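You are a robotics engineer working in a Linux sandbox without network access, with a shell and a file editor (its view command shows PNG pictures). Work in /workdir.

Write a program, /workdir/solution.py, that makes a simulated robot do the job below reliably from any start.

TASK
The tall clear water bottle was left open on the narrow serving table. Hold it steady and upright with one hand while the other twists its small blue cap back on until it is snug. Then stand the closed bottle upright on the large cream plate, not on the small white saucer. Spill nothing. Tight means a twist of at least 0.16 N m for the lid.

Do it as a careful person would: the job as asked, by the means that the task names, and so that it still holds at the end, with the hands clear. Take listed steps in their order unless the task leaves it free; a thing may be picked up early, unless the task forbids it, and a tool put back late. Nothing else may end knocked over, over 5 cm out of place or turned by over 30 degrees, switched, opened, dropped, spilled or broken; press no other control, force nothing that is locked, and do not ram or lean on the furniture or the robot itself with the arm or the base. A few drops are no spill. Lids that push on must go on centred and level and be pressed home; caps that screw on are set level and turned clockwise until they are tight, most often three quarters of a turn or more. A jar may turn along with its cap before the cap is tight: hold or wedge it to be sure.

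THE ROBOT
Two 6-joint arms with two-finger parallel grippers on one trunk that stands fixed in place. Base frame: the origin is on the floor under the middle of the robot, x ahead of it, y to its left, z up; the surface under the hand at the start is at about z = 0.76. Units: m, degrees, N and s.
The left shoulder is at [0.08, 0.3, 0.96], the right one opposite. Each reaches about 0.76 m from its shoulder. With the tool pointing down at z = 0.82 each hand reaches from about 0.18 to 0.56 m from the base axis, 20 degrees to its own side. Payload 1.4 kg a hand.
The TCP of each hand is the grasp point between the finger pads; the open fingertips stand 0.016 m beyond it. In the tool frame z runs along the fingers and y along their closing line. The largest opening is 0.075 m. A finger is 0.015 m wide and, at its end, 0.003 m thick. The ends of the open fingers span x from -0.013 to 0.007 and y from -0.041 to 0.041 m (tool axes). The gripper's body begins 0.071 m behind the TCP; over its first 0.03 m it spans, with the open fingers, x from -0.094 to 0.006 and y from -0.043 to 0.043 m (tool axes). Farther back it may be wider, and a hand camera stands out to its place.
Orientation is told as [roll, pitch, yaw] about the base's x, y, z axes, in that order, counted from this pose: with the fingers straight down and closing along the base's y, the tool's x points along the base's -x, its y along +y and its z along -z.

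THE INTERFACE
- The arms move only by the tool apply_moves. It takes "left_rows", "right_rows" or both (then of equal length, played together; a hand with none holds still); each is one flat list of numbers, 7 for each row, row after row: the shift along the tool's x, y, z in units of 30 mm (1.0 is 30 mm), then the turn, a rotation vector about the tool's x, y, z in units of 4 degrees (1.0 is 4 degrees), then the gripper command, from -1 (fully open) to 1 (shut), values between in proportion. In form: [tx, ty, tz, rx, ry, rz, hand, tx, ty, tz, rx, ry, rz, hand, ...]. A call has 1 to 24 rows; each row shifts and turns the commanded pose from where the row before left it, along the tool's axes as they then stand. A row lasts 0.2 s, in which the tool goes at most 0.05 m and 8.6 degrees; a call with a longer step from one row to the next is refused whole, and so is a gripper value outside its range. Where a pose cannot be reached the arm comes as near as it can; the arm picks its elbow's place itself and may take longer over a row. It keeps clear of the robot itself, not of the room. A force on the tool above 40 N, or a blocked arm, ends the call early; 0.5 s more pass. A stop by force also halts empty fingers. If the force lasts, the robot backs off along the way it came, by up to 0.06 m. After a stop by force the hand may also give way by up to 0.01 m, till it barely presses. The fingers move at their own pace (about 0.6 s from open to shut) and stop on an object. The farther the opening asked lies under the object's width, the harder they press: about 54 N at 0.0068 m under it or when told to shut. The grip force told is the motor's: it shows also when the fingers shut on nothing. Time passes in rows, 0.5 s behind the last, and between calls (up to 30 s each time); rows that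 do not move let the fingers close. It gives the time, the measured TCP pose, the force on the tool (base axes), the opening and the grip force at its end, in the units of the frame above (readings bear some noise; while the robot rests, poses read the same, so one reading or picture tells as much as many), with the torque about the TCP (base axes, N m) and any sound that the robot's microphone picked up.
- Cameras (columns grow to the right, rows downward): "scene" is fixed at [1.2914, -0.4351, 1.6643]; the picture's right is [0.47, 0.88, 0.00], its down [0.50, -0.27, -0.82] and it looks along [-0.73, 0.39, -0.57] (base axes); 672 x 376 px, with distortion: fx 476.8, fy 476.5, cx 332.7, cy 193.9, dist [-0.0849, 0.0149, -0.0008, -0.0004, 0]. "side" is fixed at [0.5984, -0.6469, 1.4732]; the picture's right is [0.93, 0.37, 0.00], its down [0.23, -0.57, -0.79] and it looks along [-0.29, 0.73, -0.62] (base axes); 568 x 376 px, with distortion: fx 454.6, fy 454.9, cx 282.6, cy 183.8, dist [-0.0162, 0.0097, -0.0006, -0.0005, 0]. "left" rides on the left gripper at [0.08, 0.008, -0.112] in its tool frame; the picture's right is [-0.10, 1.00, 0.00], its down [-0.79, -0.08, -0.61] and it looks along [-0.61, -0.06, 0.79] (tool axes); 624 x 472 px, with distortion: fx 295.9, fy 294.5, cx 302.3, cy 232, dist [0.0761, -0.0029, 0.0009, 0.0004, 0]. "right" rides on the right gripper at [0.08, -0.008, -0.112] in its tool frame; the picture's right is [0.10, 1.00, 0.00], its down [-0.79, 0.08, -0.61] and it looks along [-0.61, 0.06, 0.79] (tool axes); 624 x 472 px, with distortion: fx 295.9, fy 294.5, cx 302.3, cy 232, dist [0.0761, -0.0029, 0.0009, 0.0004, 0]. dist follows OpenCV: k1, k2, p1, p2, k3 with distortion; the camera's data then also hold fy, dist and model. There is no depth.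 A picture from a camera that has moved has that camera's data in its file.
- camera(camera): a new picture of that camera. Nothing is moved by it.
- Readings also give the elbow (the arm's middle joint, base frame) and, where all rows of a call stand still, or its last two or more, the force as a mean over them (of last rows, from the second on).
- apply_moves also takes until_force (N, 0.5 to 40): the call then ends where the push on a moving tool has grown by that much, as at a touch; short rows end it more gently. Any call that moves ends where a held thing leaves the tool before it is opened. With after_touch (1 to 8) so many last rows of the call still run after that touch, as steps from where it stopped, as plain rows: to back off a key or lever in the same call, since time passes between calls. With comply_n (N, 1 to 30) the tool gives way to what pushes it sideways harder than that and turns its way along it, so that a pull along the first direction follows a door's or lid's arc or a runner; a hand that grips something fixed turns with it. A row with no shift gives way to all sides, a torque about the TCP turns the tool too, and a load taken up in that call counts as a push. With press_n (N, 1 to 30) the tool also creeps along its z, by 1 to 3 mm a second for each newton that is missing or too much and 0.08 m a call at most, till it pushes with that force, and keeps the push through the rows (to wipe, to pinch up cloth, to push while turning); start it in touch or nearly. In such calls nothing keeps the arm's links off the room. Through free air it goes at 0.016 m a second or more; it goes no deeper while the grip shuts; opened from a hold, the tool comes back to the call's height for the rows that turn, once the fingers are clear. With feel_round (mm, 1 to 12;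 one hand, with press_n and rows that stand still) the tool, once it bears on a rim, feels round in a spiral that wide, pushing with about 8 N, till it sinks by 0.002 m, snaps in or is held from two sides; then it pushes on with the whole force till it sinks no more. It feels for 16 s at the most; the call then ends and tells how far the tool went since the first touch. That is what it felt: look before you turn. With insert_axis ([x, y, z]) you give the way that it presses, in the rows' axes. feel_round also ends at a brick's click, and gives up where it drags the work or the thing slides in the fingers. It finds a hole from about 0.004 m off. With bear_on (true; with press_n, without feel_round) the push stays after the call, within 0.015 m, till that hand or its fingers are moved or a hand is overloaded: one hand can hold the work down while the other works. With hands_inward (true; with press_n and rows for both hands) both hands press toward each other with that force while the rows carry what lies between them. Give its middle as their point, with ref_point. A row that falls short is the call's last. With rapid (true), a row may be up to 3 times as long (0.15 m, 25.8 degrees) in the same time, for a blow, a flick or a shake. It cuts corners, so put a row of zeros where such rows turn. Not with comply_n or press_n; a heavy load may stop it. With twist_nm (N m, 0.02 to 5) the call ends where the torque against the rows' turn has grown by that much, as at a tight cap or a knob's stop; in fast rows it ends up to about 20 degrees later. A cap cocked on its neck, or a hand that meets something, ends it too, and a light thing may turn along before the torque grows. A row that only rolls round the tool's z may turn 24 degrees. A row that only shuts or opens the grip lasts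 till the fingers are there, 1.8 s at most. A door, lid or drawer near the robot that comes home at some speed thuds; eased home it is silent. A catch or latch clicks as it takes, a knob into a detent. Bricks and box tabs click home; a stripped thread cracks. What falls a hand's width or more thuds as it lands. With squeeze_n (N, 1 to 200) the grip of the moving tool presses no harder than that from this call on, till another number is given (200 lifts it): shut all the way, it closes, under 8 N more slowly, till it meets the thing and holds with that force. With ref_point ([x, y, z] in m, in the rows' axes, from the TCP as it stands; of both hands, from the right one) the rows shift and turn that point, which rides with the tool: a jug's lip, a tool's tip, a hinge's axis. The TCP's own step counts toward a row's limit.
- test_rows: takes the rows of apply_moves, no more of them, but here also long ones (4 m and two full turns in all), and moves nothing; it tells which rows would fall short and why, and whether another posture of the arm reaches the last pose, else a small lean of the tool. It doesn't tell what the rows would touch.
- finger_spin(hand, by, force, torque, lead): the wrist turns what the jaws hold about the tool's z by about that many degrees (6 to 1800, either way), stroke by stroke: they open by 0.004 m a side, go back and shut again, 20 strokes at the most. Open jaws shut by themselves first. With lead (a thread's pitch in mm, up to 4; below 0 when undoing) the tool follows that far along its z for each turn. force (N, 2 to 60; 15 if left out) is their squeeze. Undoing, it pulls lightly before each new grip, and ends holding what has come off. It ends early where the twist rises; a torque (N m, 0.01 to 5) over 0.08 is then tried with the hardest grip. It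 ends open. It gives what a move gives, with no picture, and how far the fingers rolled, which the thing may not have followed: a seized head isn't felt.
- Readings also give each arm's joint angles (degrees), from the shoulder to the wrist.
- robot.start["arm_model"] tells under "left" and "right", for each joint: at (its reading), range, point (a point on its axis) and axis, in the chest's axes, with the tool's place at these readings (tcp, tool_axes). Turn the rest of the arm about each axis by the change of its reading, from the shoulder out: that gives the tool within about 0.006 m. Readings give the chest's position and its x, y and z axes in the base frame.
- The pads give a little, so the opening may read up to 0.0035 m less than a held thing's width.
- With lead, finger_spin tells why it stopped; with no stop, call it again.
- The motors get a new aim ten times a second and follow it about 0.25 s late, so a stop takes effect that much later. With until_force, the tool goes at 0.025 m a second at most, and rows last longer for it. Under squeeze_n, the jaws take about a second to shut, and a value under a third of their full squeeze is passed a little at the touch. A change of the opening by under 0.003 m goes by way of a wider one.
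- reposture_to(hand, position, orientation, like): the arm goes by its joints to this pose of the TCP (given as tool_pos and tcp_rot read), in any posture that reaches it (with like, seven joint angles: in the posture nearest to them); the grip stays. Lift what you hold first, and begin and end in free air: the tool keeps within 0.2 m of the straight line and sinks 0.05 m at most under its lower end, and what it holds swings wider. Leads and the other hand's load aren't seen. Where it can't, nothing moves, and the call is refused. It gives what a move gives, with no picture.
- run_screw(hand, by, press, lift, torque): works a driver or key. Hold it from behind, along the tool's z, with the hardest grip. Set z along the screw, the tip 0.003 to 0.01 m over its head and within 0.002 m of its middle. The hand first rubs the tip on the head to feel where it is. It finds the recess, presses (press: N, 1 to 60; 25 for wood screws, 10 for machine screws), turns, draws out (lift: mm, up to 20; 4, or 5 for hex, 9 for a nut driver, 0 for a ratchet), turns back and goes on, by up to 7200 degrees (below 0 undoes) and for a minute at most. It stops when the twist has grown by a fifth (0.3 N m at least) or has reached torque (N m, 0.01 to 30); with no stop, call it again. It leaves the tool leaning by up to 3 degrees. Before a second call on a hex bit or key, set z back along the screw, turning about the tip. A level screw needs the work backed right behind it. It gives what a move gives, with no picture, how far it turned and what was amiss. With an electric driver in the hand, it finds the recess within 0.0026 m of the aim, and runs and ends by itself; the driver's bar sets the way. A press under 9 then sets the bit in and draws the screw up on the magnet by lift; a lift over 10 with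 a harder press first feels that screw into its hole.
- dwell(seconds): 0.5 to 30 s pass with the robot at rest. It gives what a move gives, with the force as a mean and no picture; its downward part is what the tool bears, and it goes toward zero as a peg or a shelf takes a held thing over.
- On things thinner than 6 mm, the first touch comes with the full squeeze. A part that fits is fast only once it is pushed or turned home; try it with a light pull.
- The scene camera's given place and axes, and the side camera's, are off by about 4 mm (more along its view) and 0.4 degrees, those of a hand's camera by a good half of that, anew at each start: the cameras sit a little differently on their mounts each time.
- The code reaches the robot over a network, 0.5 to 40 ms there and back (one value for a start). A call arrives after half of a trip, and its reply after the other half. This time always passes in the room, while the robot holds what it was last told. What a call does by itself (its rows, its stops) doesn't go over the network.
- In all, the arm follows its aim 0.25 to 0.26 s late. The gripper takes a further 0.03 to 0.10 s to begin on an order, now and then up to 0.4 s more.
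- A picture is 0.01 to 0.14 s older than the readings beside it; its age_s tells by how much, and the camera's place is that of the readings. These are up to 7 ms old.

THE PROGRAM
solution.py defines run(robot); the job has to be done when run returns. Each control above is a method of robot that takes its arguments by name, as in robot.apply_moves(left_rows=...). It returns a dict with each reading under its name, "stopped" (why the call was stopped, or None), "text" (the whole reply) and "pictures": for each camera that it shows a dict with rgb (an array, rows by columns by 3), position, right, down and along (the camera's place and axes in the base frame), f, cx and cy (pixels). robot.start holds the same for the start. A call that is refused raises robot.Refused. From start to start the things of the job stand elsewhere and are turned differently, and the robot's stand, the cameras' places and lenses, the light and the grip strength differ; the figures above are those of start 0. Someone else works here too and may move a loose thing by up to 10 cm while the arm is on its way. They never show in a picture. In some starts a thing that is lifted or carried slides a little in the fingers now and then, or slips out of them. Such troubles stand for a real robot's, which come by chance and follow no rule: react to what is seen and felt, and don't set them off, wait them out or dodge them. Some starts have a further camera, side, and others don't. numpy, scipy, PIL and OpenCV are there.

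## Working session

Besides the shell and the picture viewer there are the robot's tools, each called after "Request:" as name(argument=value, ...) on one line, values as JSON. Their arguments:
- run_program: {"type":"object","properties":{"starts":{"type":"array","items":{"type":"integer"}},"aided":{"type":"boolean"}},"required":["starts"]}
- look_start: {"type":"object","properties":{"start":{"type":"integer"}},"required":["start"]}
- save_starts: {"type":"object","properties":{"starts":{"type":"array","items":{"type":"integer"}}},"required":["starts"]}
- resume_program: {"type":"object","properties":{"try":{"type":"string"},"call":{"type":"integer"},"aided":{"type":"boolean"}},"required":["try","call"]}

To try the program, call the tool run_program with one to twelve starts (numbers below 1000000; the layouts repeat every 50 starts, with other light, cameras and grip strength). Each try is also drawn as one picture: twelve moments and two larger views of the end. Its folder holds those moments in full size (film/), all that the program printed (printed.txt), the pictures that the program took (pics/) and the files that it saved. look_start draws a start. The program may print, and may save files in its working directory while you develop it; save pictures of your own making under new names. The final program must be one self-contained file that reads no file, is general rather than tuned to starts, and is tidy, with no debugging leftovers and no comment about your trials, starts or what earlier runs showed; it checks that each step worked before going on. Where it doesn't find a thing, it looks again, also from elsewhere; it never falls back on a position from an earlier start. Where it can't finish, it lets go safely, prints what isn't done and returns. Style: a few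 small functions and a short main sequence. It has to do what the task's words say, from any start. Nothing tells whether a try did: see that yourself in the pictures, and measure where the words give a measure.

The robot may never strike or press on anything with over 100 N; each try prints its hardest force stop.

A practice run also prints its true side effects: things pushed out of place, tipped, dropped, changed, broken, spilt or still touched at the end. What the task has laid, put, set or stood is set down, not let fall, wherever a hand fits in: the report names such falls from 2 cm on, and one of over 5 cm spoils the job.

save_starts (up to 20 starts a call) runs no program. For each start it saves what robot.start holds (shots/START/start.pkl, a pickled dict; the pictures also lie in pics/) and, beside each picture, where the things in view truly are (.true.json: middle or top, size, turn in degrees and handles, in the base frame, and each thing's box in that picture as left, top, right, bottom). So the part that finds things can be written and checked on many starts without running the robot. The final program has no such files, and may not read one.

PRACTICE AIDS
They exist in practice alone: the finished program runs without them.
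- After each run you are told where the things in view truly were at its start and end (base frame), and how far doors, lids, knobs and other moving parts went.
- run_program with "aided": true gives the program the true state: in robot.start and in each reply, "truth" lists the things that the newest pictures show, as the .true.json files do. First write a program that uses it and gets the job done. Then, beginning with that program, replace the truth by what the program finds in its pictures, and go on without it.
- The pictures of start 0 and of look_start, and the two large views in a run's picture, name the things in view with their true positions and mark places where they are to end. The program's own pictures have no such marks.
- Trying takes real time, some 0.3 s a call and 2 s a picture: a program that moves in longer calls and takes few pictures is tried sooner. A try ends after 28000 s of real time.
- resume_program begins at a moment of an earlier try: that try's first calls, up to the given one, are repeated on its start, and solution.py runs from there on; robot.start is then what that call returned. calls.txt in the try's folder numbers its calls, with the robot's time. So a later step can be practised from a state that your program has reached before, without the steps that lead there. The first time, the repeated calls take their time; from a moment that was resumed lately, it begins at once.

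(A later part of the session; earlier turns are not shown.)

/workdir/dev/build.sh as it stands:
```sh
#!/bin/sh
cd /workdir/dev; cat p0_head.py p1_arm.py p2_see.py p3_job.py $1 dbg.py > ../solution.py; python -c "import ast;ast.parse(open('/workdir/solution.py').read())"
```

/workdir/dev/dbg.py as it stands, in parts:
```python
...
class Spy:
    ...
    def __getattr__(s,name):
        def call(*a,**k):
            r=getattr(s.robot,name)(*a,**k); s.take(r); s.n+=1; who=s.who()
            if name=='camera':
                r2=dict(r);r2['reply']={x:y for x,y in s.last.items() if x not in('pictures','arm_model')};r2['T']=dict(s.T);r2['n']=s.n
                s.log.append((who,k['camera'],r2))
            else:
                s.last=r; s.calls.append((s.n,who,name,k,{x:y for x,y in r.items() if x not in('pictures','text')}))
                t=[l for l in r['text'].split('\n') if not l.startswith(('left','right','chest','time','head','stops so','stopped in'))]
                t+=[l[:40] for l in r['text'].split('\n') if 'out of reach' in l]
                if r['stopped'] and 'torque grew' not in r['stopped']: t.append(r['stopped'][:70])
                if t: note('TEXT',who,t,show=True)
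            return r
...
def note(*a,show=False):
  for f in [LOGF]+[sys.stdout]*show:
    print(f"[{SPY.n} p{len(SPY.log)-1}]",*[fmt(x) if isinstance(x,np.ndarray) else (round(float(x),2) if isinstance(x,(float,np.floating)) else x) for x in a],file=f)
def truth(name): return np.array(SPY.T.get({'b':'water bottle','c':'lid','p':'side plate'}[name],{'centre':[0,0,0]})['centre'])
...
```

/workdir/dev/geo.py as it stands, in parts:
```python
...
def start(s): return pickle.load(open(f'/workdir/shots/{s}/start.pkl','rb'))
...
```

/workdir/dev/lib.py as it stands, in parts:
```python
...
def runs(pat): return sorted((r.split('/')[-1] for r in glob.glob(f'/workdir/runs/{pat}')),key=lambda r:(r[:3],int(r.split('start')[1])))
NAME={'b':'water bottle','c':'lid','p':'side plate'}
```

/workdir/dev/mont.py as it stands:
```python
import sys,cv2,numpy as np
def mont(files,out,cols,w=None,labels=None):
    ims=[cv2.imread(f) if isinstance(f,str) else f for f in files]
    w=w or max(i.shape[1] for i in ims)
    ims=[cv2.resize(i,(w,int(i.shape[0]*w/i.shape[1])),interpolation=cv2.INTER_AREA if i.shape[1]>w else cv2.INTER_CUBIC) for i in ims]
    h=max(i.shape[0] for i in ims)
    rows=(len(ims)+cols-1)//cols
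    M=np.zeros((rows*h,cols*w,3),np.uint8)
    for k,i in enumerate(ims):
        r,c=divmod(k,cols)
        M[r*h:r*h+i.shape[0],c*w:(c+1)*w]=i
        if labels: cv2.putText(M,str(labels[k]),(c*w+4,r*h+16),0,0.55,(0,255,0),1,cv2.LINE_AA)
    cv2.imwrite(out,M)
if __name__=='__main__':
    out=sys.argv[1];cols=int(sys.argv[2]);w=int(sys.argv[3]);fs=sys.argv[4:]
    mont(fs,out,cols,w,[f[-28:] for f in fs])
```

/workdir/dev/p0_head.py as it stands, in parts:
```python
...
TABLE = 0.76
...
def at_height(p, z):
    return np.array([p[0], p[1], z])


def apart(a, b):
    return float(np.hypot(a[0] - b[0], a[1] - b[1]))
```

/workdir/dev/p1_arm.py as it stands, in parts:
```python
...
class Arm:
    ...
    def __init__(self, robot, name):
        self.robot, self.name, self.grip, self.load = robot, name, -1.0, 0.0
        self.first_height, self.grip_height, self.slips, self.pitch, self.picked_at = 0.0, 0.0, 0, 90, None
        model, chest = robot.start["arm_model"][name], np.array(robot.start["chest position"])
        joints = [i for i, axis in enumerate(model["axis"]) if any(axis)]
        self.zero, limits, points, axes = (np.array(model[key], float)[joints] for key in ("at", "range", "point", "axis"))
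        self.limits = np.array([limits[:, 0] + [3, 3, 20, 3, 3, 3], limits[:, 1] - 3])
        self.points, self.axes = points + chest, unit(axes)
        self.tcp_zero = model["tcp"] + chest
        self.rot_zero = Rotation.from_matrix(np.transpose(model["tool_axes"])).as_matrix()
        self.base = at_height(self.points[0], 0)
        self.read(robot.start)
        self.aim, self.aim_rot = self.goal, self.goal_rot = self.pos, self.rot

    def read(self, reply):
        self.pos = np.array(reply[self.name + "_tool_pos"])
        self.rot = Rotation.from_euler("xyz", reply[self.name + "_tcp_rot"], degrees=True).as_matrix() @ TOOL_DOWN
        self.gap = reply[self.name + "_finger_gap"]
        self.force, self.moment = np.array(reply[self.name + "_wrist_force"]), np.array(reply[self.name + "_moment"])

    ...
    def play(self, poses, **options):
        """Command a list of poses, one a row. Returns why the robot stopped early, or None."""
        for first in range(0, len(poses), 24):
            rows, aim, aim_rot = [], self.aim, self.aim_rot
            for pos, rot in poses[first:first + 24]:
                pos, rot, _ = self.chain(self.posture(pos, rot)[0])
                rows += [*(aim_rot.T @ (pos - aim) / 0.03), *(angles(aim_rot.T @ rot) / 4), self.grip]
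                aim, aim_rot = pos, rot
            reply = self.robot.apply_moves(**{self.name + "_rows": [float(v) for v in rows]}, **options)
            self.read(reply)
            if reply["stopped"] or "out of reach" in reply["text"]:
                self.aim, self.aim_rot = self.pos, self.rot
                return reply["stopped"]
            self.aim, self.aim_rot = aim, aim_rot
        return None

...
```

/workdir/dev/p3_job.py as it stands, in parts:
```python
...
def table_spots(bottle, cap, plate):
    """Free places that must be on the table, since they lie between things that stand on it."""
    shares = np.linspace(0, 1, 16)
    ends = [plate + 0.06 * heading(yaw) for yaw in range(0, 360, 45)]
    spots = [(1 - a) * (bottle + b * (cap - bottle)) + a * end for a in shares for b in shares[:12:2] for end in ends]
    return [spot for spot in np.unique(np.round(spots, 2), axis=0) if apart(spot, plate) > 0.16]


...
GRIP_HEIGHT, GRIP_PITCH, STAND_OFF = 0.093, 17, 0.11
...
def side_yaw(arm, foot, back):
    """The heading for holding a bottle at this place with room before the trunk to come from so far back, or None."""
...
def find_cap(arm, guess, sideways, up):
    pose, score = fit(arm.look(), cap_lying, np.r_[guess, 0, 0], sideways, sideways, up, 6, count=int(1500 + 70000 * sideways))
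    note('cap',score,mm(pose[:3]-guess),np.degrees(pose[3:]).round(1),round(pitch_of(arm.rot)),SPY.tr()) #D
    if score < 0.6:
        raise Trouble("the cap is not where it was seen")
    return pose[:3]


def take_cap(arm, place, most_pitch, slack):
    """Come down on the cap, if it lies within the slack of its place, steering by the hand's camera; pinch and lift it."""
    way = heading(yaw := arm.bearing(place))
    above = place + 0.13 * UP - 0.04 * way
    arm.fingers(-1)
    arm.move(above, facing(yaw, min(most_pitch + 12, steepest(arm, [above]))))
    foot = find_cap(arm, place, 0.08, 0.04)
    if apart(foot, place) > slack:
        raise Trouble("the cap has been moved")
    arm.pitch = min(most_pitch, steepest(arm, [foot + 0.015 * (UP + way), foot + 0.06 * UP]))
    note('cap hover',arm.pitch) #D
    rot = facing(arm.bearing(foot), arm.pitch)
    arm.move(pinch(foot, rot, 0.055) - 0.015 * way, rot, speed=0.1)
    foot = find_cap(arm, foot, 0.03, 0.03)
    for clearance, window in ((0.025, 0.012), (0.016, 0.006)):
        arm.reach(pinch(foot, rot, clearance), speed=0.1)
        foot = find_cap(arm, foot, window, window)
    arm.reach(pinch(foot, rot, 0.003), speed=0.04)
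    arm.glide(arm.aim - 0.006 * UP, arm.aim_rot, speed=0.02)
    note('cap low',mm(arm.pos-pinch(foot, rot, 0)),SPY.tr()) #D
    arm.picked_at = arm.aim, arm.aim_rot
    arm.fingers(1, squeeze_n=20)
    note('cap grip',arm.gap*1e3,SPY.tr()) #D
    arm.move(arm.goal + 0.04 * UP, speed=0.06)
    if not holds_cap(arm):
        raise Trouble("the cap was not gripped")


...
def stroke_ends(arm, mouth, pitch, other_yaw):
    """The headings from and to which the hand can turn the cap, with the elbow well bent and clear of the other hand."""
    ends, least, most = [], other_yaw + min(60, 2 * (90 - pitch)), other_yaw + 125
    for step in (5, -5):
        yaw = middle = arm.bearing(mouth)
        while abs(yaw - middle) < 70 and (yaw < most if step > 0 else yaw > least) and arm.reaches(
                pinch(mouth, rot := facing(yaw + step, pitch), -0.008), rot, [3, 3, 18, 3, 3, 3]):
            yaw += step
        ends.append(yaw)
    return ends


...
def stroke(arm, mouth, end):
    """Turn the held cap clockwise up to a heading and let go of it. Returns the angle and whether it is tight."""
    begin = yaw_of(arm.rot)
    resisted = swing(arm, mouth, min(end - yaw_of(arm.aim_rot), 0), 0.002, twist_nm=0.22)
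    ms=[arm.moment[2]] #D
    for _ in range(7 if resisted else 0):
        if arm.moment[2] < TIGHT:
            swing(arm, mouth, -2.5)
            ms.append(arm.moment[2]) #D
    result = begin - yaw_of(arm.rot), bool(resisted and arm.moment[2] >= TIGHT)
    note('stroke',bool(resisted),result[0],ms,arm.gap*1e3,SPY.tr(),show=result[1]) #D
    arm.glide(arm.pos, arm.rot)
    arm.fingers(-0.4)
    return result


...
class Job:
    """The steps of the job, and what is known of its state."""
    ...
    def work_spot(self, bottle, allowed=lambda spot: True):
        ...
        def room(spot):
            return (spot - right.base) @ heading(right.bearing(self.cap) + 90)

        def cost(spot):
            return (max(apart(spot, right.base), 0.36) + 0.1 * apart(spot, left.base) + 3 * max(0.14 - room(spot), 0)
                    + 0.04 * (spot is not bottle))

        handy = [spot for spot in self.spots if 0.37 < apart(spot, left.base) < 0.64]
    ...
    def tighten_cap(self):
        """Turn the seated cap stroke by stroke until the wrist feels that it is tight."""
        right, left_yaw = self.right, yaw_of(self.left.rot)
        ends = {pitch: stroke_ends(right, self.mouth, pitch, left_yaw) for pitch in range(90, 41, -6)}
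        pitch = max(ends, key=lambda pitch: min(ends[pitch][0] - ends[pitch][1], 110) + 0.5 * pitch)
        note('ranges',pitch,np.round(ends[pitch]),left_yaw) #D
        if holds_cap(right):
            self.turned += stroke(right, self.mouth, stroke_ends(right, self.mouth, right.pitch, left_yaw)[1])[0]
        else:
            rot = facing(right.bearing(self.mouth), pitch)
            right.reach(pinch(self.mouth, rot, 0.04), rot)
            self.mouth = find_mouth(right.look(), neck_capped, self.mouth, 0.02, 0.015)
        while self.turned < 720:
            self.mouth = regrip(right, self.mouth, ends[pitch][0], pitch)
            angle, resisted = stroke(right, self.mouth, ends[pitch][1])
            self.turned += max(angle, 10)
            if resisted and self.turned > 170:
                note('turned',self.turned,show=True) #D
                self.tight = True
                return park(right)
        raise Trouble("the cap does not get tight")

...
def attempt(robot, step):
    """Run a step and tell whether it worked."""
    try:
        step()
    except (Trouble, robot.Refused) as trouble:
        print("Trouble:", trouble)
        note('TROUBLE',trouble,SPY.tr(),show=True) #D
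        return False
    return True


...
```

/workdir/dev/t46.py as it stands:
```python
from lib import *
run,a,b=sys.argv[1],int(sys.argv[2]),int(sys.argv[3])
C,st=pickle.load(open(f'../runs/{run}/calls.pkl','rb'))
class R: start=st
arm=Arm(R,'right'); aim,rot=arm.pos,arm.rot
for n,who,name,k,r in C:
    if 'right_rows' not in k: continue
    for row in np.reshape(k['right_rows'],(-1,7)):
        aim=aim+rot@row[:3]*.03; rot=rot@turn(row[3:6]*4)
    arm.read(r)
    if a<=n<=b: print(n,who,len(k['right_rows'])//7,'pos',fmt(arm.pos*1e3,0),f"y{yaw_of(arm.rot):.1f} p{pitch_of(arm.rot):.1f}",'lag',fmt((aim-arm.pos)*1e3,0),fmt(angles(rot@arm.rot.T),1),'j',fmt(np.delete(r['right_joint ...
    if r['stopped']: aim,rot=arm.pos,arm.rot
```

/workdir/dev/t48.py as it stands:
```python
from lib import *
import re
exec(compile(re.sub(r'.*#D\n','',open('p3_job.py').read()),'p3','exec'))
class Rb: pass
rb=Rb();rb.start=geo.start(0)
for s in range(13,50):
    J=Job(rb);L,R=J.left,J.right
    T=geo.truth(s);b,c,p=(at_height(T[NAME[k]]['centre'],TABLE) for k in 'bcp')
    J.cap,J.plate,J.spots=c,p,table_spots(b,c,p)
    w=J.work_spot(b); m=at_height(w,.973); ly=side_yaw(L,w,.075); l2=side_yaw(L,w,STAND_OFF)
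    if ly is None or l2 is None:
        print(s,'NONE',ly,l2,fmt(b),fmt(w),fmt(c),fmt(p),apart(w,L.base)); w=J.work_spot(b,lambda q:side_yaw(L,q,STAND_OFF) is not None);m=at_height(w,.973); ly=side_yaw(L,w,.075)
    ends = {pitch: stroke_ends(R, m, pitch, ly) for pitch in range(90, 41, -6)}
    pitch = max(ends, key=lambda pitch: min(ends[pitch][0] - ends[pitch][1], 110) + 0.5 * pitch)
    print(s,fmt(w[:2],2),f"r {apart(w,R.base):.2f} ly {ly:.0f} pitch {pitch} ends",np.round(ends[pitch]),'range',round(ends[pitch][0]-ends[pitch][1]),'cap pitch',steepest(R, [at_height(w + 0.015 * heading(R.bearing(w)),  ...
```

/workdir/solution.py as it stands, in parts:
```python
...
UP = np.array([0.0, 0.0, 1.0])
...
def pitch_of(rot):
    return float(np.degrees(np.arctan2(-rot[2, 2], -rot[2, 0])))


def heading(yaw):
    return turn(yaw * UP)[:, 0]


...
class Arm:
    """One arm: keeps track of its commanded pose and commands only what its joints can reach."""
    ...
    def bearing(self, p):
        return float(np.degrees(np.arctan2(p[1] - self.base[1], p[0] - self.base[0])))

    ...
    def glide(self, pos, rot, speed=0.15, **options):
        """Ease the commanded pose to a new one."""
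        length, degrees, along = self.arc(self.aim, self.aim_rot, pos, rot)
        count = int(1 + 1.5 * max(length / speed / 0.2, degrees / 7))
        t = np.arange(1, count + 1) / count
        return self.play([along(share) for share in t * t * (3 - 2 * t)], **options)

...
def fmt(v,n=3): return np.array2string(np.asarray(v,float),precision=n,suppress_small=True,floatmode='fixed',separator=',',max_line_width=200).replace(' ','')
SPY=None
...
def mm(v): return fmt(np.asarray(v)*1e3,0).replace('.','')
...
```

```bash
cd /workdir; grep -n -m1 -B8 'TROUBLE' runs/047_start296/notes.txt | cut -c1-220 | head -40; cd dev; timeout 100 python t46.py 047_start296 55 90 | cut -c1-220
```

```text
14-[50 p15] carry 0.5 4.75 [-1,0,-7] lag [13,-6,30] 62.0 B[409,99,885]t1 C[617,62,766]t0y-45
15-[51 p16] watch 0.53 0.8 0.0 true -0.2
16-[52 p16] carry 1.0 4.82 [1,0,-5] lag [11,-5,25] 62.0 B[389,124,888]t1 C[617,62,766]t0y-45
17-[53 p17] watch 0.56 2.2 0.0 true -1.1
18-[54 p17] set down [-1,-0,1] -2 62.0 B[388,124,867]t0 C[617,62,766]t0y-45
19-[58 p18] cap 0.96 [8,21,51] [-6.400,-2.800] 49 B[388,124,867]t0 C[617,62,766]t0y-45
20-[58 p18] cap hover 42
21-[60 p19] cap 0.59 [-12,-6,-33] [-4.700,-7.300] 41 B[388,124,867]t0 C[617,62,766]t0y-45
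22:[60 p19] TROUBLE the cap is not where it was seen B[388,124,867]t0 C[617,62,766]t0y-45
55 take_cap 1 pos [295.,-386.,1079.] y-20.1 p70.8 lag [0.,-0.,1.] [-0.3,-0.8,0.1] j [-20.0,-8.5,89.0,80.3,90.0,0.1] cmd [-0.0,-0.7,0.5,-0.6,-0.0,-0.1] 
56 take_cap 24 pos [558.,-141.,946.] y17.3 p55.8 lag [3.,2.,-2.] [-0.3,-0.2,0.5] j [17.6,35.1,70.2,40.4,89.8,0.4] cmd [0.2,0.7,-0.6,-0.1,0.2,-0.4] 
57 take_cap 13 pos [596.,41.,897.] y32.5 p49.2 lag [-2.,2.,-7.] [-0.6,0.6,0.2] j [32.4,67.4,26.0,45.8,89.8,0.0] cmd [0.3,1.5,-1.9,1.2,0.2,0.0] 
59 take_cap 3 pos [619.,72.,890.] y33.7 p41.2 lag [-2.,1.,-9.] [-0.5,0.6,0.2] j [33.6,71.2,24.2,35.9,90.0,0.1] cmd [0.3,0.1,1.3,-0.7,0.0,-0.1] 
61 park 3 pos [606.,63.,855.] y33.6 p46.9 lag [7.,8.,55.] [3.0,-4.6,0.3] j [33.6,72.9,25.6,38.4,89.9,0.1] cmd [0.3,-3.0,-3.6,1.1,0.1,-0.1] stopped in row 3 (right hand):
64 park 3 pos [593.,55.,847.] y33.6 p51.3 lag [10.,7.,37.] [2.6,-4.1,-0.1] j [33.6,73.6,23.7,43.9,89.9,0.1] cmd [0.0,-2.1,-1.7,-0.9,0.1,0.0] stopped in row 3 (right hand):
65 park 3 pos [578.,45.,850.] y33.6 p55.2 lag [12.,8.,26.] [2.4,-3.8,0.0] j [33.6,72.1,24.4,48.7,89.8,0.1] cmd [0.0,-0.8,-2.4,-1.3,0.1,-0.0] stopped in row 3 (right hand):
68 park 3 pos [566.,38.,832.] y33.6 p59.3 lag [9.,5.,48.] [2.6,-3.9,-0.0] j [33.6,72.8,25.8,50.7,89.8,0.2] cmd [-0.0,-2.7,-3.8,1.8,-0.0,-0.0] stopped in row 3 (right hand):
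69 park 3 pos [547.,23.,831.] y33.5 p65.0 lag [17.,13.,30.] [3.3,-5.2,0.1] j [33.4,72.4,25.1,57.5,89.6,0.2] cmd [0.3,-1.0,-3.1,-2.1,0.2,0.0] stopped in row 3 (right hand):
72 park 3 pos [529.,12.,832.] y33.6 p69.7 lag [15.,9.,29.] [2.8,-4.4,-0.1] j [33.5,71.5,25.8,62.4,89.6,0.1] cmd [-0.0,-0.9,-3.8,-0.6,0.1,0.1] stopped in row 3 (right hand):
73 park 3 pos [518.,6.,853.] y33.6 p71.4 lag [8.,5.,8.] [1.2,-1.9,-0.0] j [33.6,69.6,24.5,67.3,89.6,0.1] cmd [-0.1,0.5,-2.5,-0.2,-0.1,0.0] 
74 park 10 pos [510.,1.,837.] y33.5 p74.5 lag [-11.,-8.,190.] [8.2,-13.1,-0.0] j [33.6,71.2,24.5,68.8,89.5,0.2] cmd [0.1,-20.3,-2.5,7.4,0.5,-0.1] stopped in row 2 (right hand):
77 park 3 pos [506.,-2.,858.] y33.5 p74.6 lag [1.,1.,8.] [0.4,-0.6,-0.0] j [33.6,69.6,22.9,72.1,89.5,0.1] cmd [0.0,-0.4,-0.9,0.6,0.1,0.1] 
78 park 10 pos [487.,-16.,1038.] y33.6 p59.9 lag [1.,2.,-5.] [-0.5,0.7,-0.0] j [33.6,47.1,26.0,76.7,89.9,0.1] cmd [0.2,2.6,-4.0,2.3,0.2,0.1] 
79 park 9 pos [240.,-121.,1089.] y44.7 p58.9 lag [-2.,-2.,-9.] [-2.0,2.4,0.2] j [45.1,-18.0,96.7,70.2,90.5,0.2] cmd [-0.1,1.4,0.3,1.4,-0.5,-0.2] 
80 park 1 pos [234.,-126.,1077.] y45.1 p62.4 lag [0.,-0.,-6.] [-1.7,2.1,0.1] j [45.1,-17.3,98.2,71.5,90.0,0.0] cmd [-0.3,2.0,-0.8,1.4,-0.4,-0.3] 
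82 park 8 pos [302.,-258.,1074.] y10.7 p71.2 lag [2.,-1.,-1.] [-1.1,1.3,-0.5] j [10.3,-9.5,91.0,79.6,90.6,-0.6] cmd [0.4,1.6,-1.2,1.1,1.0,0.5] 
84 park 8 pos [285.,-408.,1076.] y-24.3 p72.3 lag [0.,1.,2.] [-0.8,1.5,-0.5] j [-24.7,-7.5,88.6,81.1,91.2,-0.9] cmd [1.1,1.1,-1.6,1.6,1.8,1.2] 
86 park 2 pos [292.,-390.,1077.] y-20.0 p70.9 lag [2.,2.,1.] [-1.2,1.1,0.3] j [-20.3,-9.0,90.1,79.8,91.1,-0.7] cmd [1.6,0.9,-1.1,0.9,1.8,0.8] 
87 take_cap 1 pos [292.,-390.,1077.] y-20.0 p70.9 lag [2.,2.,1.] [-1.2,1.1,0.3] j [-20.3,-9.0,90.1,79.8,91.1,-0.7] cmd [1.6,0.9,-1.1,0.9,1.8,0.8] 
88 take_cap 24 pos [567.,-177.,947.] y14.2 p53.4 lag [2.,2.,-11.] [-0.8,1.1,0.2] j [13.8,32.5,75.1,35.9,90.4,-0.8] cmd [0.4,1.8,-0.9,0.2,0.5,-0.2] 
89 take_cap 16 pos [620.,57.,877.] y32.9 p41.9 lag [-4.,0.,-21.] [-1.0,1.4,0.0] j [32.5,66.9,35.4,29.6,90.0,-0.5] cmd [0.3,1.3,1.1,-0.8,0.1,0.1] 
```

```bash
cd /workdir/dev; timeout 100 python t46.py 047_start299 104 125 | cut -c1-220; cat > t49.py <<'E'
from lib import *
rows=[]
for run in runs('04[1267]*'):
    try: C,st=pickle.load(open(f'../runs/{run}/calls.pkl','rb'))
    except Exception: continue
    best={}
    for n,who,name,k,r in C:
        for a in('left','right'):
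            if a+'_rows' not in k or who in('bear','land','swing'): continue
            j=np.delete(r[a+'_joint angles'],2); f=np.linalg.norm(r[a+'_wrist_force'])
            b=int(np.digitize(j[2],[26,30,35,40,50,70]))
            best[b]=max(best.get(b,0),f)
    print(run,' '.join(f"{best.get(b,0):5.0f}" for b in range(7)))
E
echo '<26 <30 <35 <40 <50 <70 more'; timeout 300 python t49.py
```

```text
105 take_cap 1 pos [294.,-387.,1080.] y-20.4 p69.8 lag [1.,2.,-0.] [-0.2,0.3,0.4] j [-20.6,-9.5,89.8,79.4,89.6,-0.1] cmd [0.6,0.3,-0.2,0.2,0.4,0.1] 
106 take_cap 22 pos [592.,-241.,893.] y6.0 p69.4 lag [-1.,4.,-3.] [-0.3,0.6,0.8] j [6.3,57.1,39.8,62.5,89.9,0.3] cmd [0.4,0.9,-1.0,0.7,0.1,-0.3] 
108 park 3 pos [603.,-241.,902.] y5.9 p68.0 lag [-11.,4.,18.] [-0.5,2.0,0.8] j [6.1,60.5,31.5,66.0,89.8,0.3] cmd [0.6,2.5,-9.5,9.0,0.2,-0.3] stopped in row 3 (right hand):
111 park 3 pos [604.,-241.,891.] y5.9 p68.1 lag [-5.,-1.,39.] [0.2,-0.7,0.0] j [6.2,60.4,34.4,63.4,89.9,0.3] cmd [-0.1,1.7,-12.4,10.0,-0.1,-0.0] stopped in row 1 (right hand):
112 park 3 pos [600.,-241.,875.] y6.0 p70.3 lag [2.,-0.,45.] [0.2,-2.5,-0.1] j [6.2,62.1,34.4,63.9,89.9,0.3] cmd [-0.0,1.2,-12.4,8.6,0.0,0.1] stopped in row 3 (right hand):
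115 park 3 pos [594.,-242.,868.] y6.0 p72.2 lag [4.,1.,36.] [0.2,-2.2,-0.0] j [6.2,63.1,33.6,65.4,89.8,0.3] cmd [-0.0,1.8,-11.6,7.7,-0.0,-0.0] stopped in row 3 (right hand):
116 park 3 pos [590.,-242.,860.] y6.0 p73.6 lag [3.,-0.,38.] [0.2,-1.7,-0.0] j [6.2,63.6,34.5,65.5,89.8,0.3] cmd [-0.1,2.0,-12.5,8.8,-0.0,-0.1] stopped in row 3 (right hand):
119 park 3 pos [592.,-241.,858.] y6.0 p73.3 lag [-4.,-1.,31.] [-0.0,0.1,-0.0] j [6.3,64.1,33.9,65.3,89.8,0.3] cmd [-0.1,2.4,-11.9,9.6,-0.0,-0.0] stopped in row 3 (right hand):
120 park 3 pos [590.,-242.,850.] y6.0 p74.2 lag [1.,1.,37.] [0.1,-1.1,-0.0] j [6.2,64.7,34.4,65.1,89.8,0.3] cmd [0.0,2.0,-12.4,9.2,-0.0,0.0] stopped in row 3 (right hand):
123 park 3 pos [592.,-241.,847.] y6.0 p73.9 lag [-3.,-1.,32.] [-0.0,0.1,-0.0] j [6.2,64.9,34.7,64.3,89.8,0.3] cmd [-0.0,2.7,-12.7,10.2,-0.0,-0.1] stopped in row 3 (right hand):
124 park 3 pos [584.,-243.,839.] y5.9 p76.2 lag [7.,2.,38.] [0.2,-2.4,0.1] j [6.1,66.1,34.1,66.1,89.8,0.3] cmd [0.1,1.8,-12.1,7.8,-0.0,0.0] stopped in row 3 (right hand):
<26 <30 <35 <40 <50 <70 more
041_start152     0     9     0     0    13    12     9
041_start153     0     0     0     0     0    11    10
041_start163    10    12    12     0    13    10     8
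041_start176     0     0     0     4     4    14     9
041_start194     0     0     0     0     0     7     8
041_start196    24    14    12    14    14    14    11
042_start196     0     0     0     0     0     0     8
042_start200     0     0    10    12    13    12     7
042_start201     0     0     0     9     0    11    10
042_start202     0     6     0    10    16    12     8
042_start203     0     0     0     0     0    10     9
042_start213     6     0    13     6    10    13    11
042_start217     8     0    13    14    15    13     7
042_start224     9    12    12    12    13    16     8
046_start152     0     0     9     2    15    10     7
046_start153     0     0     0     0     0    11     8
046_start196    17     8     8    14    15     6     9
046_start201     0     0     0     8     0     7     9
046_start204     0     0    11    11    14    11    11
046_start205     0     0     0     0     0     1     9
046_start206     0     4     0    12    13    14     7
046_start224    12    13     9    16    15    12     8
047_start257     0     0     0     0     0    11     7
047_start258     8     0     0     0    14     8     8
047_start259     0     0     0     0    13     9    10
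047_start263     1     0     0     0    14    13    12
047_start267     6     0     0     3    14    11    10
047_start268     0     0    11     0    14    13    10
047_start271     8     0    12     7    14     9    11
047_start272    11     0     0     0    14    11    10
047_start274     8     0     0    16    14    12     7
047_start296    33    14     0     6    14    14    12
047_start298     0     3     0    11    13    12     9
047_start299     3     0    28    12     0     4     8
```

```bash
cd /workdir/dev; cat x_test.py | head -20; cat > x_force.py <<'E'

def run(robot):
    robot.start.update(robot.dwell(seconds=.5))
    arm=Arm(robot,'right')
    p0,r0=arm.pos.copy(),arm.rot.copy(); way=heading(arm.bearing(p0))
    def show(tag,stop):
        print(tag,'STOP' if stop else 'ok',mm(arm.pos),round(pitch_of(arm.rot)),fmt(np.delete(SPY.last['right_joint angles'],2)[1:4],1),'F',fmt(arm.force,0))
    def home():
        s=arm.glide(p0-0.05*way+0.02*UP,r0,speed=0.05); show('  in',s)
        s=arm.glide(p0,r0,speed=0.05); show('  home',s)
    show('start',None)
    for tag,d,v in (('up slow',0.03*UP,0.02),('up+in',0.03*UP-0.03*way,0.08),('up .05',0.03*UP,0.05),('up+in fast',0.1*UP-0.1*way,0.15),('up',0.03*UP,0.08)):
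        show(tag,arm.glide(arm.aim+d,r0,speed=v)); home()
E
./build.sh x_force.py; sed -i 's/if t: note(.TEXT.,who,t,show=True)/if t: note("TEXT",who,t)/' ../solution.py
```

```text
def run(robot):
    left=Arm(robot,'left') if False else None
    robot.start.update(robot.dwell(seconds=.5))
    left=Arm(robot,'left'); left.grip=1
    left.fingers(1,squeeze_n=SQ)
    note('grip',left.gap*1e3,SPY.last['left_finger_force'],mm(left.pos),SPY.tr(),show=True)
    left.first_height=left.grip_height=left.pos[2]-TABLE
    try:
        carry(left,np.array([.40,-.17,TABLE])); set_down(left)
    except Trouble as t: print(t)
    note('end',left.gap*1e3,SPY.last['left_finger_force'],mm(left.pos),SPY.tr(),show=True)
    print(open('notes.txt').read()[-1200:])
SQ=40
```

Request:
resume_program(try="047_start299", call=107, aided=true)

```text
start 299: the program ran to its end; ended at 182 s after 16 calls; force stops 4, the hardest at 40 N; side effects: water bottle is still touched; picture: runs/048_start299/film.png
truly, at the start (base frame, m): water bottle middle [0.524, -0.267, 0.866], turned -38.0 degrees; side plate middle [0.569, 0.377, 0.77], turned -44.0 degrees; lid middle [0.63, -0.229, 0.766], turned -90.0 degrees
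truly, at the end (base frame, m): water bottle middle [0.545, -0.099, 0.867], turned -23.0 degrees; side plate middle [0.569, 0.377, 0.77], turned -44.0 degrees; lid middle [0.63, -0.229, 0.766], turned -90.0 degrees; cloth napkin middle [0.973, -0.201, 0.768]
start ok [594,-243,900] 68 [56.3,40.0,62.2] F [-11.,-1.,-3.]
up slow STOP [596,-243,886] 70 [61.0,33.9,65.5] F [-9.,-2.,-6.]
  in ok [545,-249,937] 67 [37.6,64.7,54.5] F [13.,2.,2.]
  home ok [597,-244,924] 65 [53.1,41.0,61.3] F [-11.,-2.,-3.]
up+in ok [567,-247,951] 66 [43.9,51.1,61.0] F [8.,1.,3.]
  in ok [546,-249,935] 67 [37.9,64.7,54.0] F [7.,1.,1.]
  home ok [596,-243,925] 65 [52.7,41.5,61.1] F [-14.,-1.,-4.]
up .05 STOP [602,-244,923] 66 [57.5,32.8,65.8] F [-17.,-2.,-10.]
  in ok [548,-248,932] 67 [39.0,63.6,54.6] F [12.,2.,2.]
  home ok [599,-243,923] 65 [53.6,40.2,61.2] F [-13.,-1.,-4.]
up+in fast ok [495,-254,1017] 66 [25.6,65.3,65.1] F [8.,1.,5.]
  in ok [546,-248,943] 65 [36.3,65.9,53.0] F [-5.,-0.,-1.]
  home ok [599,-243,924] 65 [53.4,40.6,61.1] F [-11.,-2.,-4.]
up STOP [613,-242,938] 63 [57.5,30.3,64.9] F [-2.,-1.,-2.]
  in STOP [598,-243,906] 68 [58.5,34.4,65.4] F [-22.,-3.,-10.]
  home ok [600,-242,912] 67 [56.2,37.7,62.7] F [14.,1.,3.]
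```

Request:
resume_program(try="047_start296", call=60, aided=true)

```text
start 296: the program ran to its end; ended at 114 s after 16 calls; force stops 1, the hardest at 40 N; side effects: water bottle is still touched; picture: runs/049_start296/film.png
truly, at the start (base frame, m): water bottle middle [0.467, 0.014, 0.866], turned -110.0 degrees; side plate middle [0.124, 0.58, 0.77], turned -2.0 degrees; lid middle [0.617, 0.062, 0.766], turned -45.0 degrees; cloth napkin middle [0.759, 0.405, 0.768]; paper tissue middle [0.533, 0.69, 0.763]
truly, at the end (base frame, m): water bottle middle [0.387, 0.124, 0.867], turned -135.0 degrees; side plate middle [0.124, 0.58, 0.77], turned -2.0 degrees; lid middle [0.617, 0.062, 0.766], turned -45.0 degrees; cloth napkin middle [0.759, 0.405, 0.768]
start ok [616,70,879] 42 [70.7,27.1,34.4] F [-6.,-4.,-1.]
up slow STOP [602,60,852] 49 [74.1,23.1,41.4] F [7.,4.,-1.]
  in ok [578,44,907] 41 [49.4,61.9,19.9] F [8.,5.,2.]
  home ok [619,72,894] 40 [68.5,29.2,32.7] F [-11.,-8.,-1.]
up+in ok [594,55,917] 41 [55.5,48.6,27.2] F [9.,6.,2.]
  in ok [577,43,901] 42 [49.3,63.2,19.2] F [3.,2.,1.]
  home ok [619,71,894] 40 [68.0,30.3,32.0] F [-13.,-8.,-1.]
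up .05 ok [616,69,917] 41 [68.7,23.5,38.5] F [-4.,-2.,-1.]
  in ok [581,47,912] 40 [49.0,62.2,18.7] F [5.,2.,2.]
  home ok [617,70,890] 41 [67.3,32.1,31.4] F [-10.,-7.,-1.]
up+in fast ok [534,15,984] 41 [33.4,71.4,26.4] F [9.,5.,2.]
  in ok [574,42,912] 41 [47.7,64.0,19.4] F [-5.,-4.,-1.]
  home ok [618,71,893] 40 [67.8,30.8,31.9] F [-12.,-8.,-2.]
up ok [614,68,915] 41 [68.5,24.1,38.3] F [7.,5.,1.]
  in ok [578,45,906] 41 [49.2,62.8,18.8] F [8.,4.,1.]
  home ok [618,72,894] 40 [67.5,31.4,31.2] F [-14.,-10.,-1.]
```

```bash
cd /workdir/dev; cat > t50.py <<'E'
from lib import *
for run in sys.argv[1:]:
    C,st=pickle.load(open(f'../runs/{run}/calls.pkl','rb'))
    print(run,' '.join(f"{who[:6]}:{r['right_tool_pos'][2]*1e3:.0f}/{r['right_joint angles'][3]:.0f}" for n,who,name,k,r in C if 'right_rows' in k and who in('take_cap','put_cap_on','hover')))
E
python t50.py 046_start196 046_start224 047_start274 047_start296 047_start263 047_start271 046_start152; grep -h '\] cap' ../runs/047_start296/notes.txt ../runs/047_start274/notes.txt ../runs/046_start196/notes.txt| cut -c1-100; python - <<'E'
from lib import *
for s in range(50):
    T=geo.truth(s);c=T['lid']['centre'];r=apart(c,[.06,-.3])
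    if r>.55: print(s,round(r,3),end='; ')
E
```

```text
046_start196 take_c:1080/89 take_c:945/75 take_c:897/42 take_c:856/51 take_c:822/46 take_c:821/46 take_c:818/46 take_c:814/47 take_c:804/48 take_c:804/48 take_c:806/48 take_c:805/49 take_c:799/50 take_c:795/48 take_c:795/48 take_c:794/48 take_c:792/48 take_c:789/48 take_c:820/46 put_ca:1036/33 put_ca:1024/79 put_ca:1025/79 put_ca:1027/79 put_ca:1030/78 hover:1034/72 hover:1033/71 hover:1010/76 hover:1015/76 hover:1016/76 hover:1018/76
046_start224 take_c:1078/90 take_c:919/58 take_c:894/38 take_c:826/68 take_c:791/60 take_c:789/59 take_c:788/59 take_c:781/57 take_c:780/56 take_c:780/56 take_c:781/56 take_c:771/56 take_c:765/56 take_c:765/55 take_c:765/55 take_c:764/55 take_c:792/55 put_ca:1018/43 put_ca:1019/50 put_ca:1028/49 put_ca:1028/49 put_ca:1029/49 hover:1003/57 hover:1004/57 hover:1005/57 hover:1005/57 hover:995/59 hover:991/60 hover:991/60 hover:989/61
047_start274 take_c:1080/90 take_c:911/57 take_c:892/40 take_c:824/69 take_c:786/49 take_c:781/49 take_c:767/54 take_c:780/54 take_c:771/53 take_c:770/53 take_c:768/53 take_c:764/53 take_c:764/53 take_c:789/53 put_ca:1019/39 put_ca:1023/50 put_ca:1027/49 put_ca:1028/49 put_ca:1030/50 hover:1009/55 hover:1009/55 hover:1008/55 hover:1004/55 hover:995/58 hover:995/58 hover:995/58 hover:992/59
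047_start296 take_c:1079/89 take_c:946/70 take_c:897/26 take_c:890/24 take_c:1077/90 take_c:947/75 take_c:877/35 take_c:825/58 take_c:801/58 take_c:805/55 take_c:809/53 take_c:791/56 take_c:814/50 take_c:807/50 take_c:806/49 take_c:790/54 take_c:790/52 take_c:792/49 take_c:793/49 take_c:792/49 take_c:790/49 take_c:807/53 put_ca:1010/42 put_ca:1011/79 put_ca:1021/77 put_ca:1034/75 put_ca:1031/76 hover:1023/73 hover:1034/68 hover:1034/68 hover:1034/68 hover:1004/76 hover:1014/74 hover:1026/72 hover:1026/72
047_start263 take_c:1080/89 take_c:930/79 take_c:896/63 take_c:830/84 take_c:802/79 take_c:798/78 take_c:796/78 take_c:792/78 take_c:791/78 take_c:781/78 take_c:778/77 take_c:774/77 take_c:774/77 take_c:805/76 put_ca:1031/44 put_ca:1027/48 put_ca:1026/48 put_ca:1029/48 hover:1024/49 hover:1023/49 hover:1022/49 hover:1019/48 hover:998/54 hover:1006/53
047_start271 take_c:1080/89 take_c:895/46 take_c:836/70 take_c:813/68 take_c:812/67 take_c:811/67 take_c:810/67 take_c:807/68 take_c:798/69 take_c:798/69 take_c:798/69 take_c:791/69 take_c:788/69 take_c:786/70 take_c:782/70 take_c:781/70 take_c:813/67 put_ca:1034/33 put_ca:1025/55 put_ca:1027/55 put_ca:1031/55 put_ca:1031/55 hover:1022/56 hover:1023/57 hover:1025/57 hover:1028/57 hover:1012/62 hover:1012/62
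046_start152 take_c:1077/90 take_c:895/33 take_c:832/53 take_c:809/47 take_c:806/47 take_c:800/48 take_c:805/47 take_c:803/48 take_c:794/49 take_c:794/49 take_c:793/49 take_c:785/50 take_c:780/51 take_c:779/51 take_c:784/48 take_c:781/48 take_c:778/48 take_c:808/46 put_ca:1030/32 put_ca:1024/54 put_ca:1026/54 put_ca:1034/52 put_ca:1033/53 hover:1026/49 hover:1025/46 hover:1022/46 hover:1020/47 hover:1004/52 hover:1010/52 hover:1011/53
[58 p18] cap 0.96 [8,21,51] [-6.400,-2.800] 49 B[388,124,867]t0 C[617,62,766]t0y-45
[58 p18] cap hover 42
[60 p19] cap 0.59 [-12,-6,-33] [-4.700,-7.300] 41 B[388,124,867]t0 C[617,62,766]t0y-45
[90 p31] cap 0.97 [-52,-16,17] [-3.200,-0.800] 42 B[388,124,867]t0 C[617,62,766]t0y-45
[90 p31] cap hover 42
[92 p32] cap 0.94 [-10,-5,-9] [-2.600,0.500] 44 B[388,124,867]t0 C[617,62,766]t0y-45
[96 p33] cap 0.91 [4,4,8] [-3.500,0.200] 42 B[388,124,867]t0 C[617,62,766]t0y-45
[101 p34] cap 0.91 [0,1,-0] [-3.900,-0.200] 42 B[388,124,867]t0 C[617,62,766]t0y-45
[106 p34] cap low [1,0,0] B[388,124,867]t0 C[617,62,766]t0y-45
[107 p34] cap grip 30.7 B[388,124,867]t0 C[618,61,767]t0y-45
[55 p17] cap 0.88 [4,-4,-6] [3.400,5.100] 54 B[487,106,867]t0 C[669,-61,766]t0y-45
[55 p17] cap hover 42
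[57 p18] cap 0.71 [21,11,-14] [-0.800,-4.800] 42 B[487,106,867]t0 C[669,-61,766]t0y-45
[60 p19] cap 0.66 [-8,-1,8] [1.600,-0.500] 42 B[487,106,867]t0 C[669,-61,766]t0y-45
[63 p20] cap 0.67 [2,0,-1] [0.400,-1.200] 42 B[487,106,867]t0 C[669,-61,766]t0y-45
[67 p20] cap low [1,1,0] B[487,106,867]t0 C[669,-61,766]t0y-45
[68 p20] cap grip 31.1 B[487,106,867]t0 C[668,-59,767]t0y-45
[56 p17] cap 0.97 [-14,16,17] [-3.700,-0.700] 45 B[418,92,867]t2 C[617,62,766]t0y-45
[56 p17] cap hover 42
[58 p18] cap 0.96 [-4,0,-1] [-4.100,0.600] 42 B[418,92,867]t2 C[617,62,766]t0y-45
[63 p19] cap 0.93 [-2,-0,-2] [-3.500,0.000] 42 B[418,92,867]t2 C[617,62,766]t0y-45
[68 p20] cap 0.91 [0,1,1] [-4.100,-0.900] 42 B[418,92,867]t2 C[617,62,766]t0y-45
[73 p20] cap low [0,0,1] B[418,92,867]t2 C[617,62,766]t0y-45
[74 p20] cap grip 30.6 B[418,92,867]t2 C[617,61,767]t0y-45
2 0.57; 6 0.571; 13 0.602; 21 0.57; 24 0.654; 46 0.664; 49 0.574; 
```

```bash
cd /workdir/dev; python - <<'E'
s=open('p1_arm.py').read()
s=s.replace("limits[:, 0] + [3, 3, 20, 3, 3, 3]","limits[:, 0] + [3, 3, 36, 3, 3, 3]")
old='''            self.read(reply)
            if reply["stopped"] or "out of reach" in reply["text"]:
'''
new='''            self.read(reply)
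            if "passed its limit" in reply["text"] and reply[self.name + "_joint angles"][3] < 48:
                self.limits[0, 2] = min(self.limits[0, 2] + 4, 50)  # with the elbow near straight, friction reads as force
            if reply["stopped"] or "out of reach" in reply["text"]:
'''
assert old in s
s=s.replace(old,new)
open('p1_arm.py','w').write(s)
s=open('p3_job.py').read()
s=s.replace("rot, [3, 3, 18, 3, 3, 3]):","rot, [3, 3, 8, 3, 3, 3]):")
s=s.replace("foot = find_cap(arm, foot, 0.03, 0.03)","foot = find_cap(arm, foot, 0.03, 0.035)")
open('p3_job.py','w').write(s)
s=open('dbg.py').read()
s=s.replace("if t: note('TEXT',who,t,show=True)","if t: note('TEXT',who,[x[:60] for x in t],show=True)")
open('dbg.py','w').write(s)
E
sed -i "s/note('TROUBLE',trouble,SPY.tr(),show=True)/note('TROUBLE',trouble,SPY.tr())/; s/note('stroke',bool(resisted),result\[0\],ms,/note('stroke',bool(resisted),result[0],fmt(ms,2),/" p3_job.py
python - <<'E'
import pickle
C,st=pickle.load(open('../runs/047_start299/calls.pkl','rb'))
print([r['stopped'] for n,w,_,k,r in C if r['stopped']][:4])
E
grep -n 'passed its' ../runs/047_start299/*.txt | head -3 | cut -c1-250
sed -i 's/for s in range(13,50)/for s in (0,2,4,6,8,13,17,21,22,24,33,46,49,1,3,23)/' t48.py; timeout 500 python t48.py
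```

```text
['stopped in row 6 (right hand): the arm was blocked; the commanded pose is now the measured one', 'stopped in row 5 (right hand): the arm was blocked; the commanded pose is now the measured one', 'stopped in row 6 (left hand): the arm was blocked; the commanded pose is now the measured one', 'stopped in row 3 (right hand): the force on the tool passed its limit at 40 N (the readings are from after the stop); the commanded pose is now the measured one']
../runs/047_start299/notes.txt:34:[108 p30] TEXT park ['stopped in row 3 (right hand): the force on the tool passed its limit ']
../runs/047_start299/notes.txt:35:[108 p30] TROUBLE stopped in row 3 (right hand): the force on the tool passed its limit at 40 N (the readings are from after the stop); the commanded pose is now the measured one B[541,-100,867]t1 C[630,-229,766]t0y-
../runs/047_start299/notes.txt:36:[111 p32] TEXT park ['stopped in row 1 (right hand): the force on the tool passed its limit ']
0 [0.45,-0.04] r 0.47 ly -41 pitch 66 ends [89.  4.] range 85 cap pitch 62
2 [0.51,-0.15] r 0.47 ly -45 pitch 66 ends [73. -2.] range 75 cap pitch 62
4 [0.50,-0.10] r 0.48 ly -42 pitch 66 ends [69.  4.] range 65 cap pitch 58
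6 [0.51,-0.10] r 0.49 ly -42 pitch 54 ends [84. 14.] range 70 cap pitch 58
8 [0.49,-0.01] r 0.52 ly -36 pitch 48 ends [89. 19.] range 70 cap pitch 54
13 NONE None None [0.290,0.161,0.760] [0.290,0.161,0.760] [0.520,0.088,0.760] [0.041,0.595,0.760] 0.2687913875108352
13 [0.41,0.15] r 0.57 ly 7 pitch 42 ends [92. 52.] range 40 cap pitch 42
17 [0.49,-0.03] r 0.50 ly -38 pitch 54 ends [87. 17.] range 70 cap pitch 54
21 [0.53,-0.13] r 0.50 ly -42 pitch 42 ends [85. 15.] range 70 cap pitch 58
22 [0.51,0.03] r 0.56 ly -31 pitch 42 ends [81. 26.] range 55 cap pitch 46
24 [0.46,0.16] r 0.61 ly -4 pitch 90 ends [49. 49.] range 0 cap pitch 42
33 [0.48,-0.06] r 0.48 ly -41 pitch 66 ends [75.  5.] range 70 cap pitch 58
46 [0.39,0.12] r 0.53 ly -59 pitch 42 ends [67. -3.] range 70 cap pitch 50
49 [0.52,-0.10] r 0.50 ly -41 pitch 42 ends [88. 18.] range 70 cap pitch 54
1 [0.41,-0.17] r 0.37 ly -53 pitch 84 ends [ 75. -45.] range 120 cap pitch 78
3 [0.44,-0.15] r 0.41 ly -50 pitch 78 ends [ 77. -28.] range 105 cap pitch 74
23 [0.45,-0.12] r 0.43 ly -47 pitch 78 ends [ 80. -25.] range 105 cap pitch 70
```

```bash
cd /workdir/dev; python - <<'E'
s=open('p3_job.py').read()
s=s.replace("min(ends[pitch][0] - ends[pitch][1], 110) + 0.5 * pitch)","min(ends[pitch][0] - ends[pitch][1], 110) * (90 + pitch))")
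open('p3_job.py','w').write(s)
s=open('t48.py').read()
s=s.replace("min(ends[pitch][0] - ends[pitch][1], 110) + 0.5 * pitch)","min(ends[pitch][0] - ends[pitch][1], 110) * (90 + pitch))")
open('t48.py','w').write(s)
E
python - <<'E'
from lib import *
import re
exec(compile(re.sub(r'.*#D\n','',open('p3_job.py').read()),'p3','exec'))
class Rb: pass
rb=Rb();rb.start=geo.start(0)
J=Job(rb);L,R=J.left,J.right
T=geo.truth(24);b,c,p=(at_height(T[NAME[k]]['centre'],TABLE) for k in 'bcp')
print(b,c,p)
J.cap,J.plate,J.spots=c,p,table_spots(b,c,p)
for q in sorted(J.spots,key=lambda q:apart(q,R.base))[:14]: print(fmt(q,2),round(apart(q,R.base),3),side_yaw(L,q,STAND_OFF))
E
head -12 ../runs/047_start274/notes.txt | cut -c1-140
```

```text
[0.575 0.04  0.76 ] [ 0.669 -0.061  0.76 ] [0.364 0.363 0.76 ]
[0.54,0.07,0.76] 0.606 -25.611894484483972
[0.55,0.06,0.76] 0.608 -26.10485400909929
[0.49,0.13,0.76] 0.608 -6.582829747860703
[0.48,0.14,0.76] 0.608 -5.866370079737926
[0.50,0.12,0.76] 0.608 -22.26017769922109
[0.47,0.15,0.76] 0.609 9.892444872813023
[0.51,0.11,0.76] 0.609 -22.9013567893162
[0.46,0.16,0.76] 0.61 10.697194022982618
[0.52,0.10,0.76] 0.61 -23.509040224192454
[0.56,0.05,0.76] 0.61 -26.57421776839456
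[0.53,0.09,0.76] 0.611 -24.085659342724277
[0.54,0.08,0.76] 0.612 -24.633428417403106
[0.57,0.04,0.76] 0.613 -27.02158159117704
[0.55,0.07,0.76] 0.614 -25.15436676652825
[20 p6] survey [-19,-6] [-9,-1] [-4,-5]
[25 p9] hover left [12,7,0] B[575,40,866]t0 C[669,-61,766]t0y-45
[28 p10] first 0.8 [19,13,-9] [0.800,-3.100] B[575,40,866]t0 C[669,-61,766]t0y-45
[31 p11] close 0.86 [19,13,-8] [1.600,-3.400] B[575,40,866]t0 C[669,-61,766]t0y-45
[36 p12] close 0.81 [18,14,-7] [1.900,-3.300] B[575,40,866]t0 C[669,-61,766]t0y-45
[41 p12] before B[575,40,866]t0 C[669,-61,766]t0y-45
[42 p12] grip 63.8 [577,42,846] B[575,41,867]t0 C[669,-61,766]t0y-45
[43 p12] carry 0 4.4 [-1,1,-12] lag [15,-8,46] 63.8 B[574,41,877]t2 C[669,-61,766]t0y-45
[44 p13] watch 0.64 -1.7 0.0 true 2.4
[45 p13] carry 0.33 4.68 [-1,-0,-11] lag [16,-7,45] 63.8 B[545,63,879]t2 C[669,-61,766]t0y-45
[46 p14] watch 0.63 -2.2 0.0 true 1.2
[47 p14] carry 0.5 4.94 [-1,-3,-9] lag [17,-4,43] 63.8 B[516,83,881]t1 C[669,-61,766]t0y-45
```

```bash
cd /workdir/dev; python - <<'E'
s=open('p3_job.py').read()
old='''            return (max(apart(spot, right.base), 0.36) + 0.1 * apart(spot, left.base) + 3 * max(0.14 - room(spot), 0)
                    + 0.04 * (spot is not bottle))
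'''
new='''            return (max(apart(spot, right.base), 0.36) + 0.1 * abs(apart(spot, left.base) - 0.5)
                    + 3 * max(0.14 - room(spot), 0) + 0.04 * (spot is not bottle))
'''
assert old in s
s=s.replace(old,new)
open('p3_job.py','w').write(s)
E
sed -i 's/for s in (0,2,.*):/for s in (13,24,46,22,8):/' t48.py; timeout 500 python t48.py; ./build.sh
```

```text
13 NONE None None [0.290,0.161,0.760] [0.290,0.161,0.760] [0.520,0.088,0.760] [0.041,0.595,0.760] 0.2687913875108352
13 [0.41,0.15] r 0.57 ly 7 pitch 42 ends [92. 52.] range 40 cap pitch 42
24 [0.54,0.07] r 0.61 ly -26 pitch 42 ends [63. 33.] range 30 cap pitch 42
46 [0.41,0.09] r 0.52 ly -1 pitch 42 ends [108.  48.] range 60 cap pitch 50
22 [0.51,0.03] r 0.56 ly -31 pitch 42 ends [81. 26.] range 55 cap pitch 46
8 [0.49,-0.01] r 0.52 ly -36 pitch 48 ends [89. 19.] range 70 cap pitch 54
```

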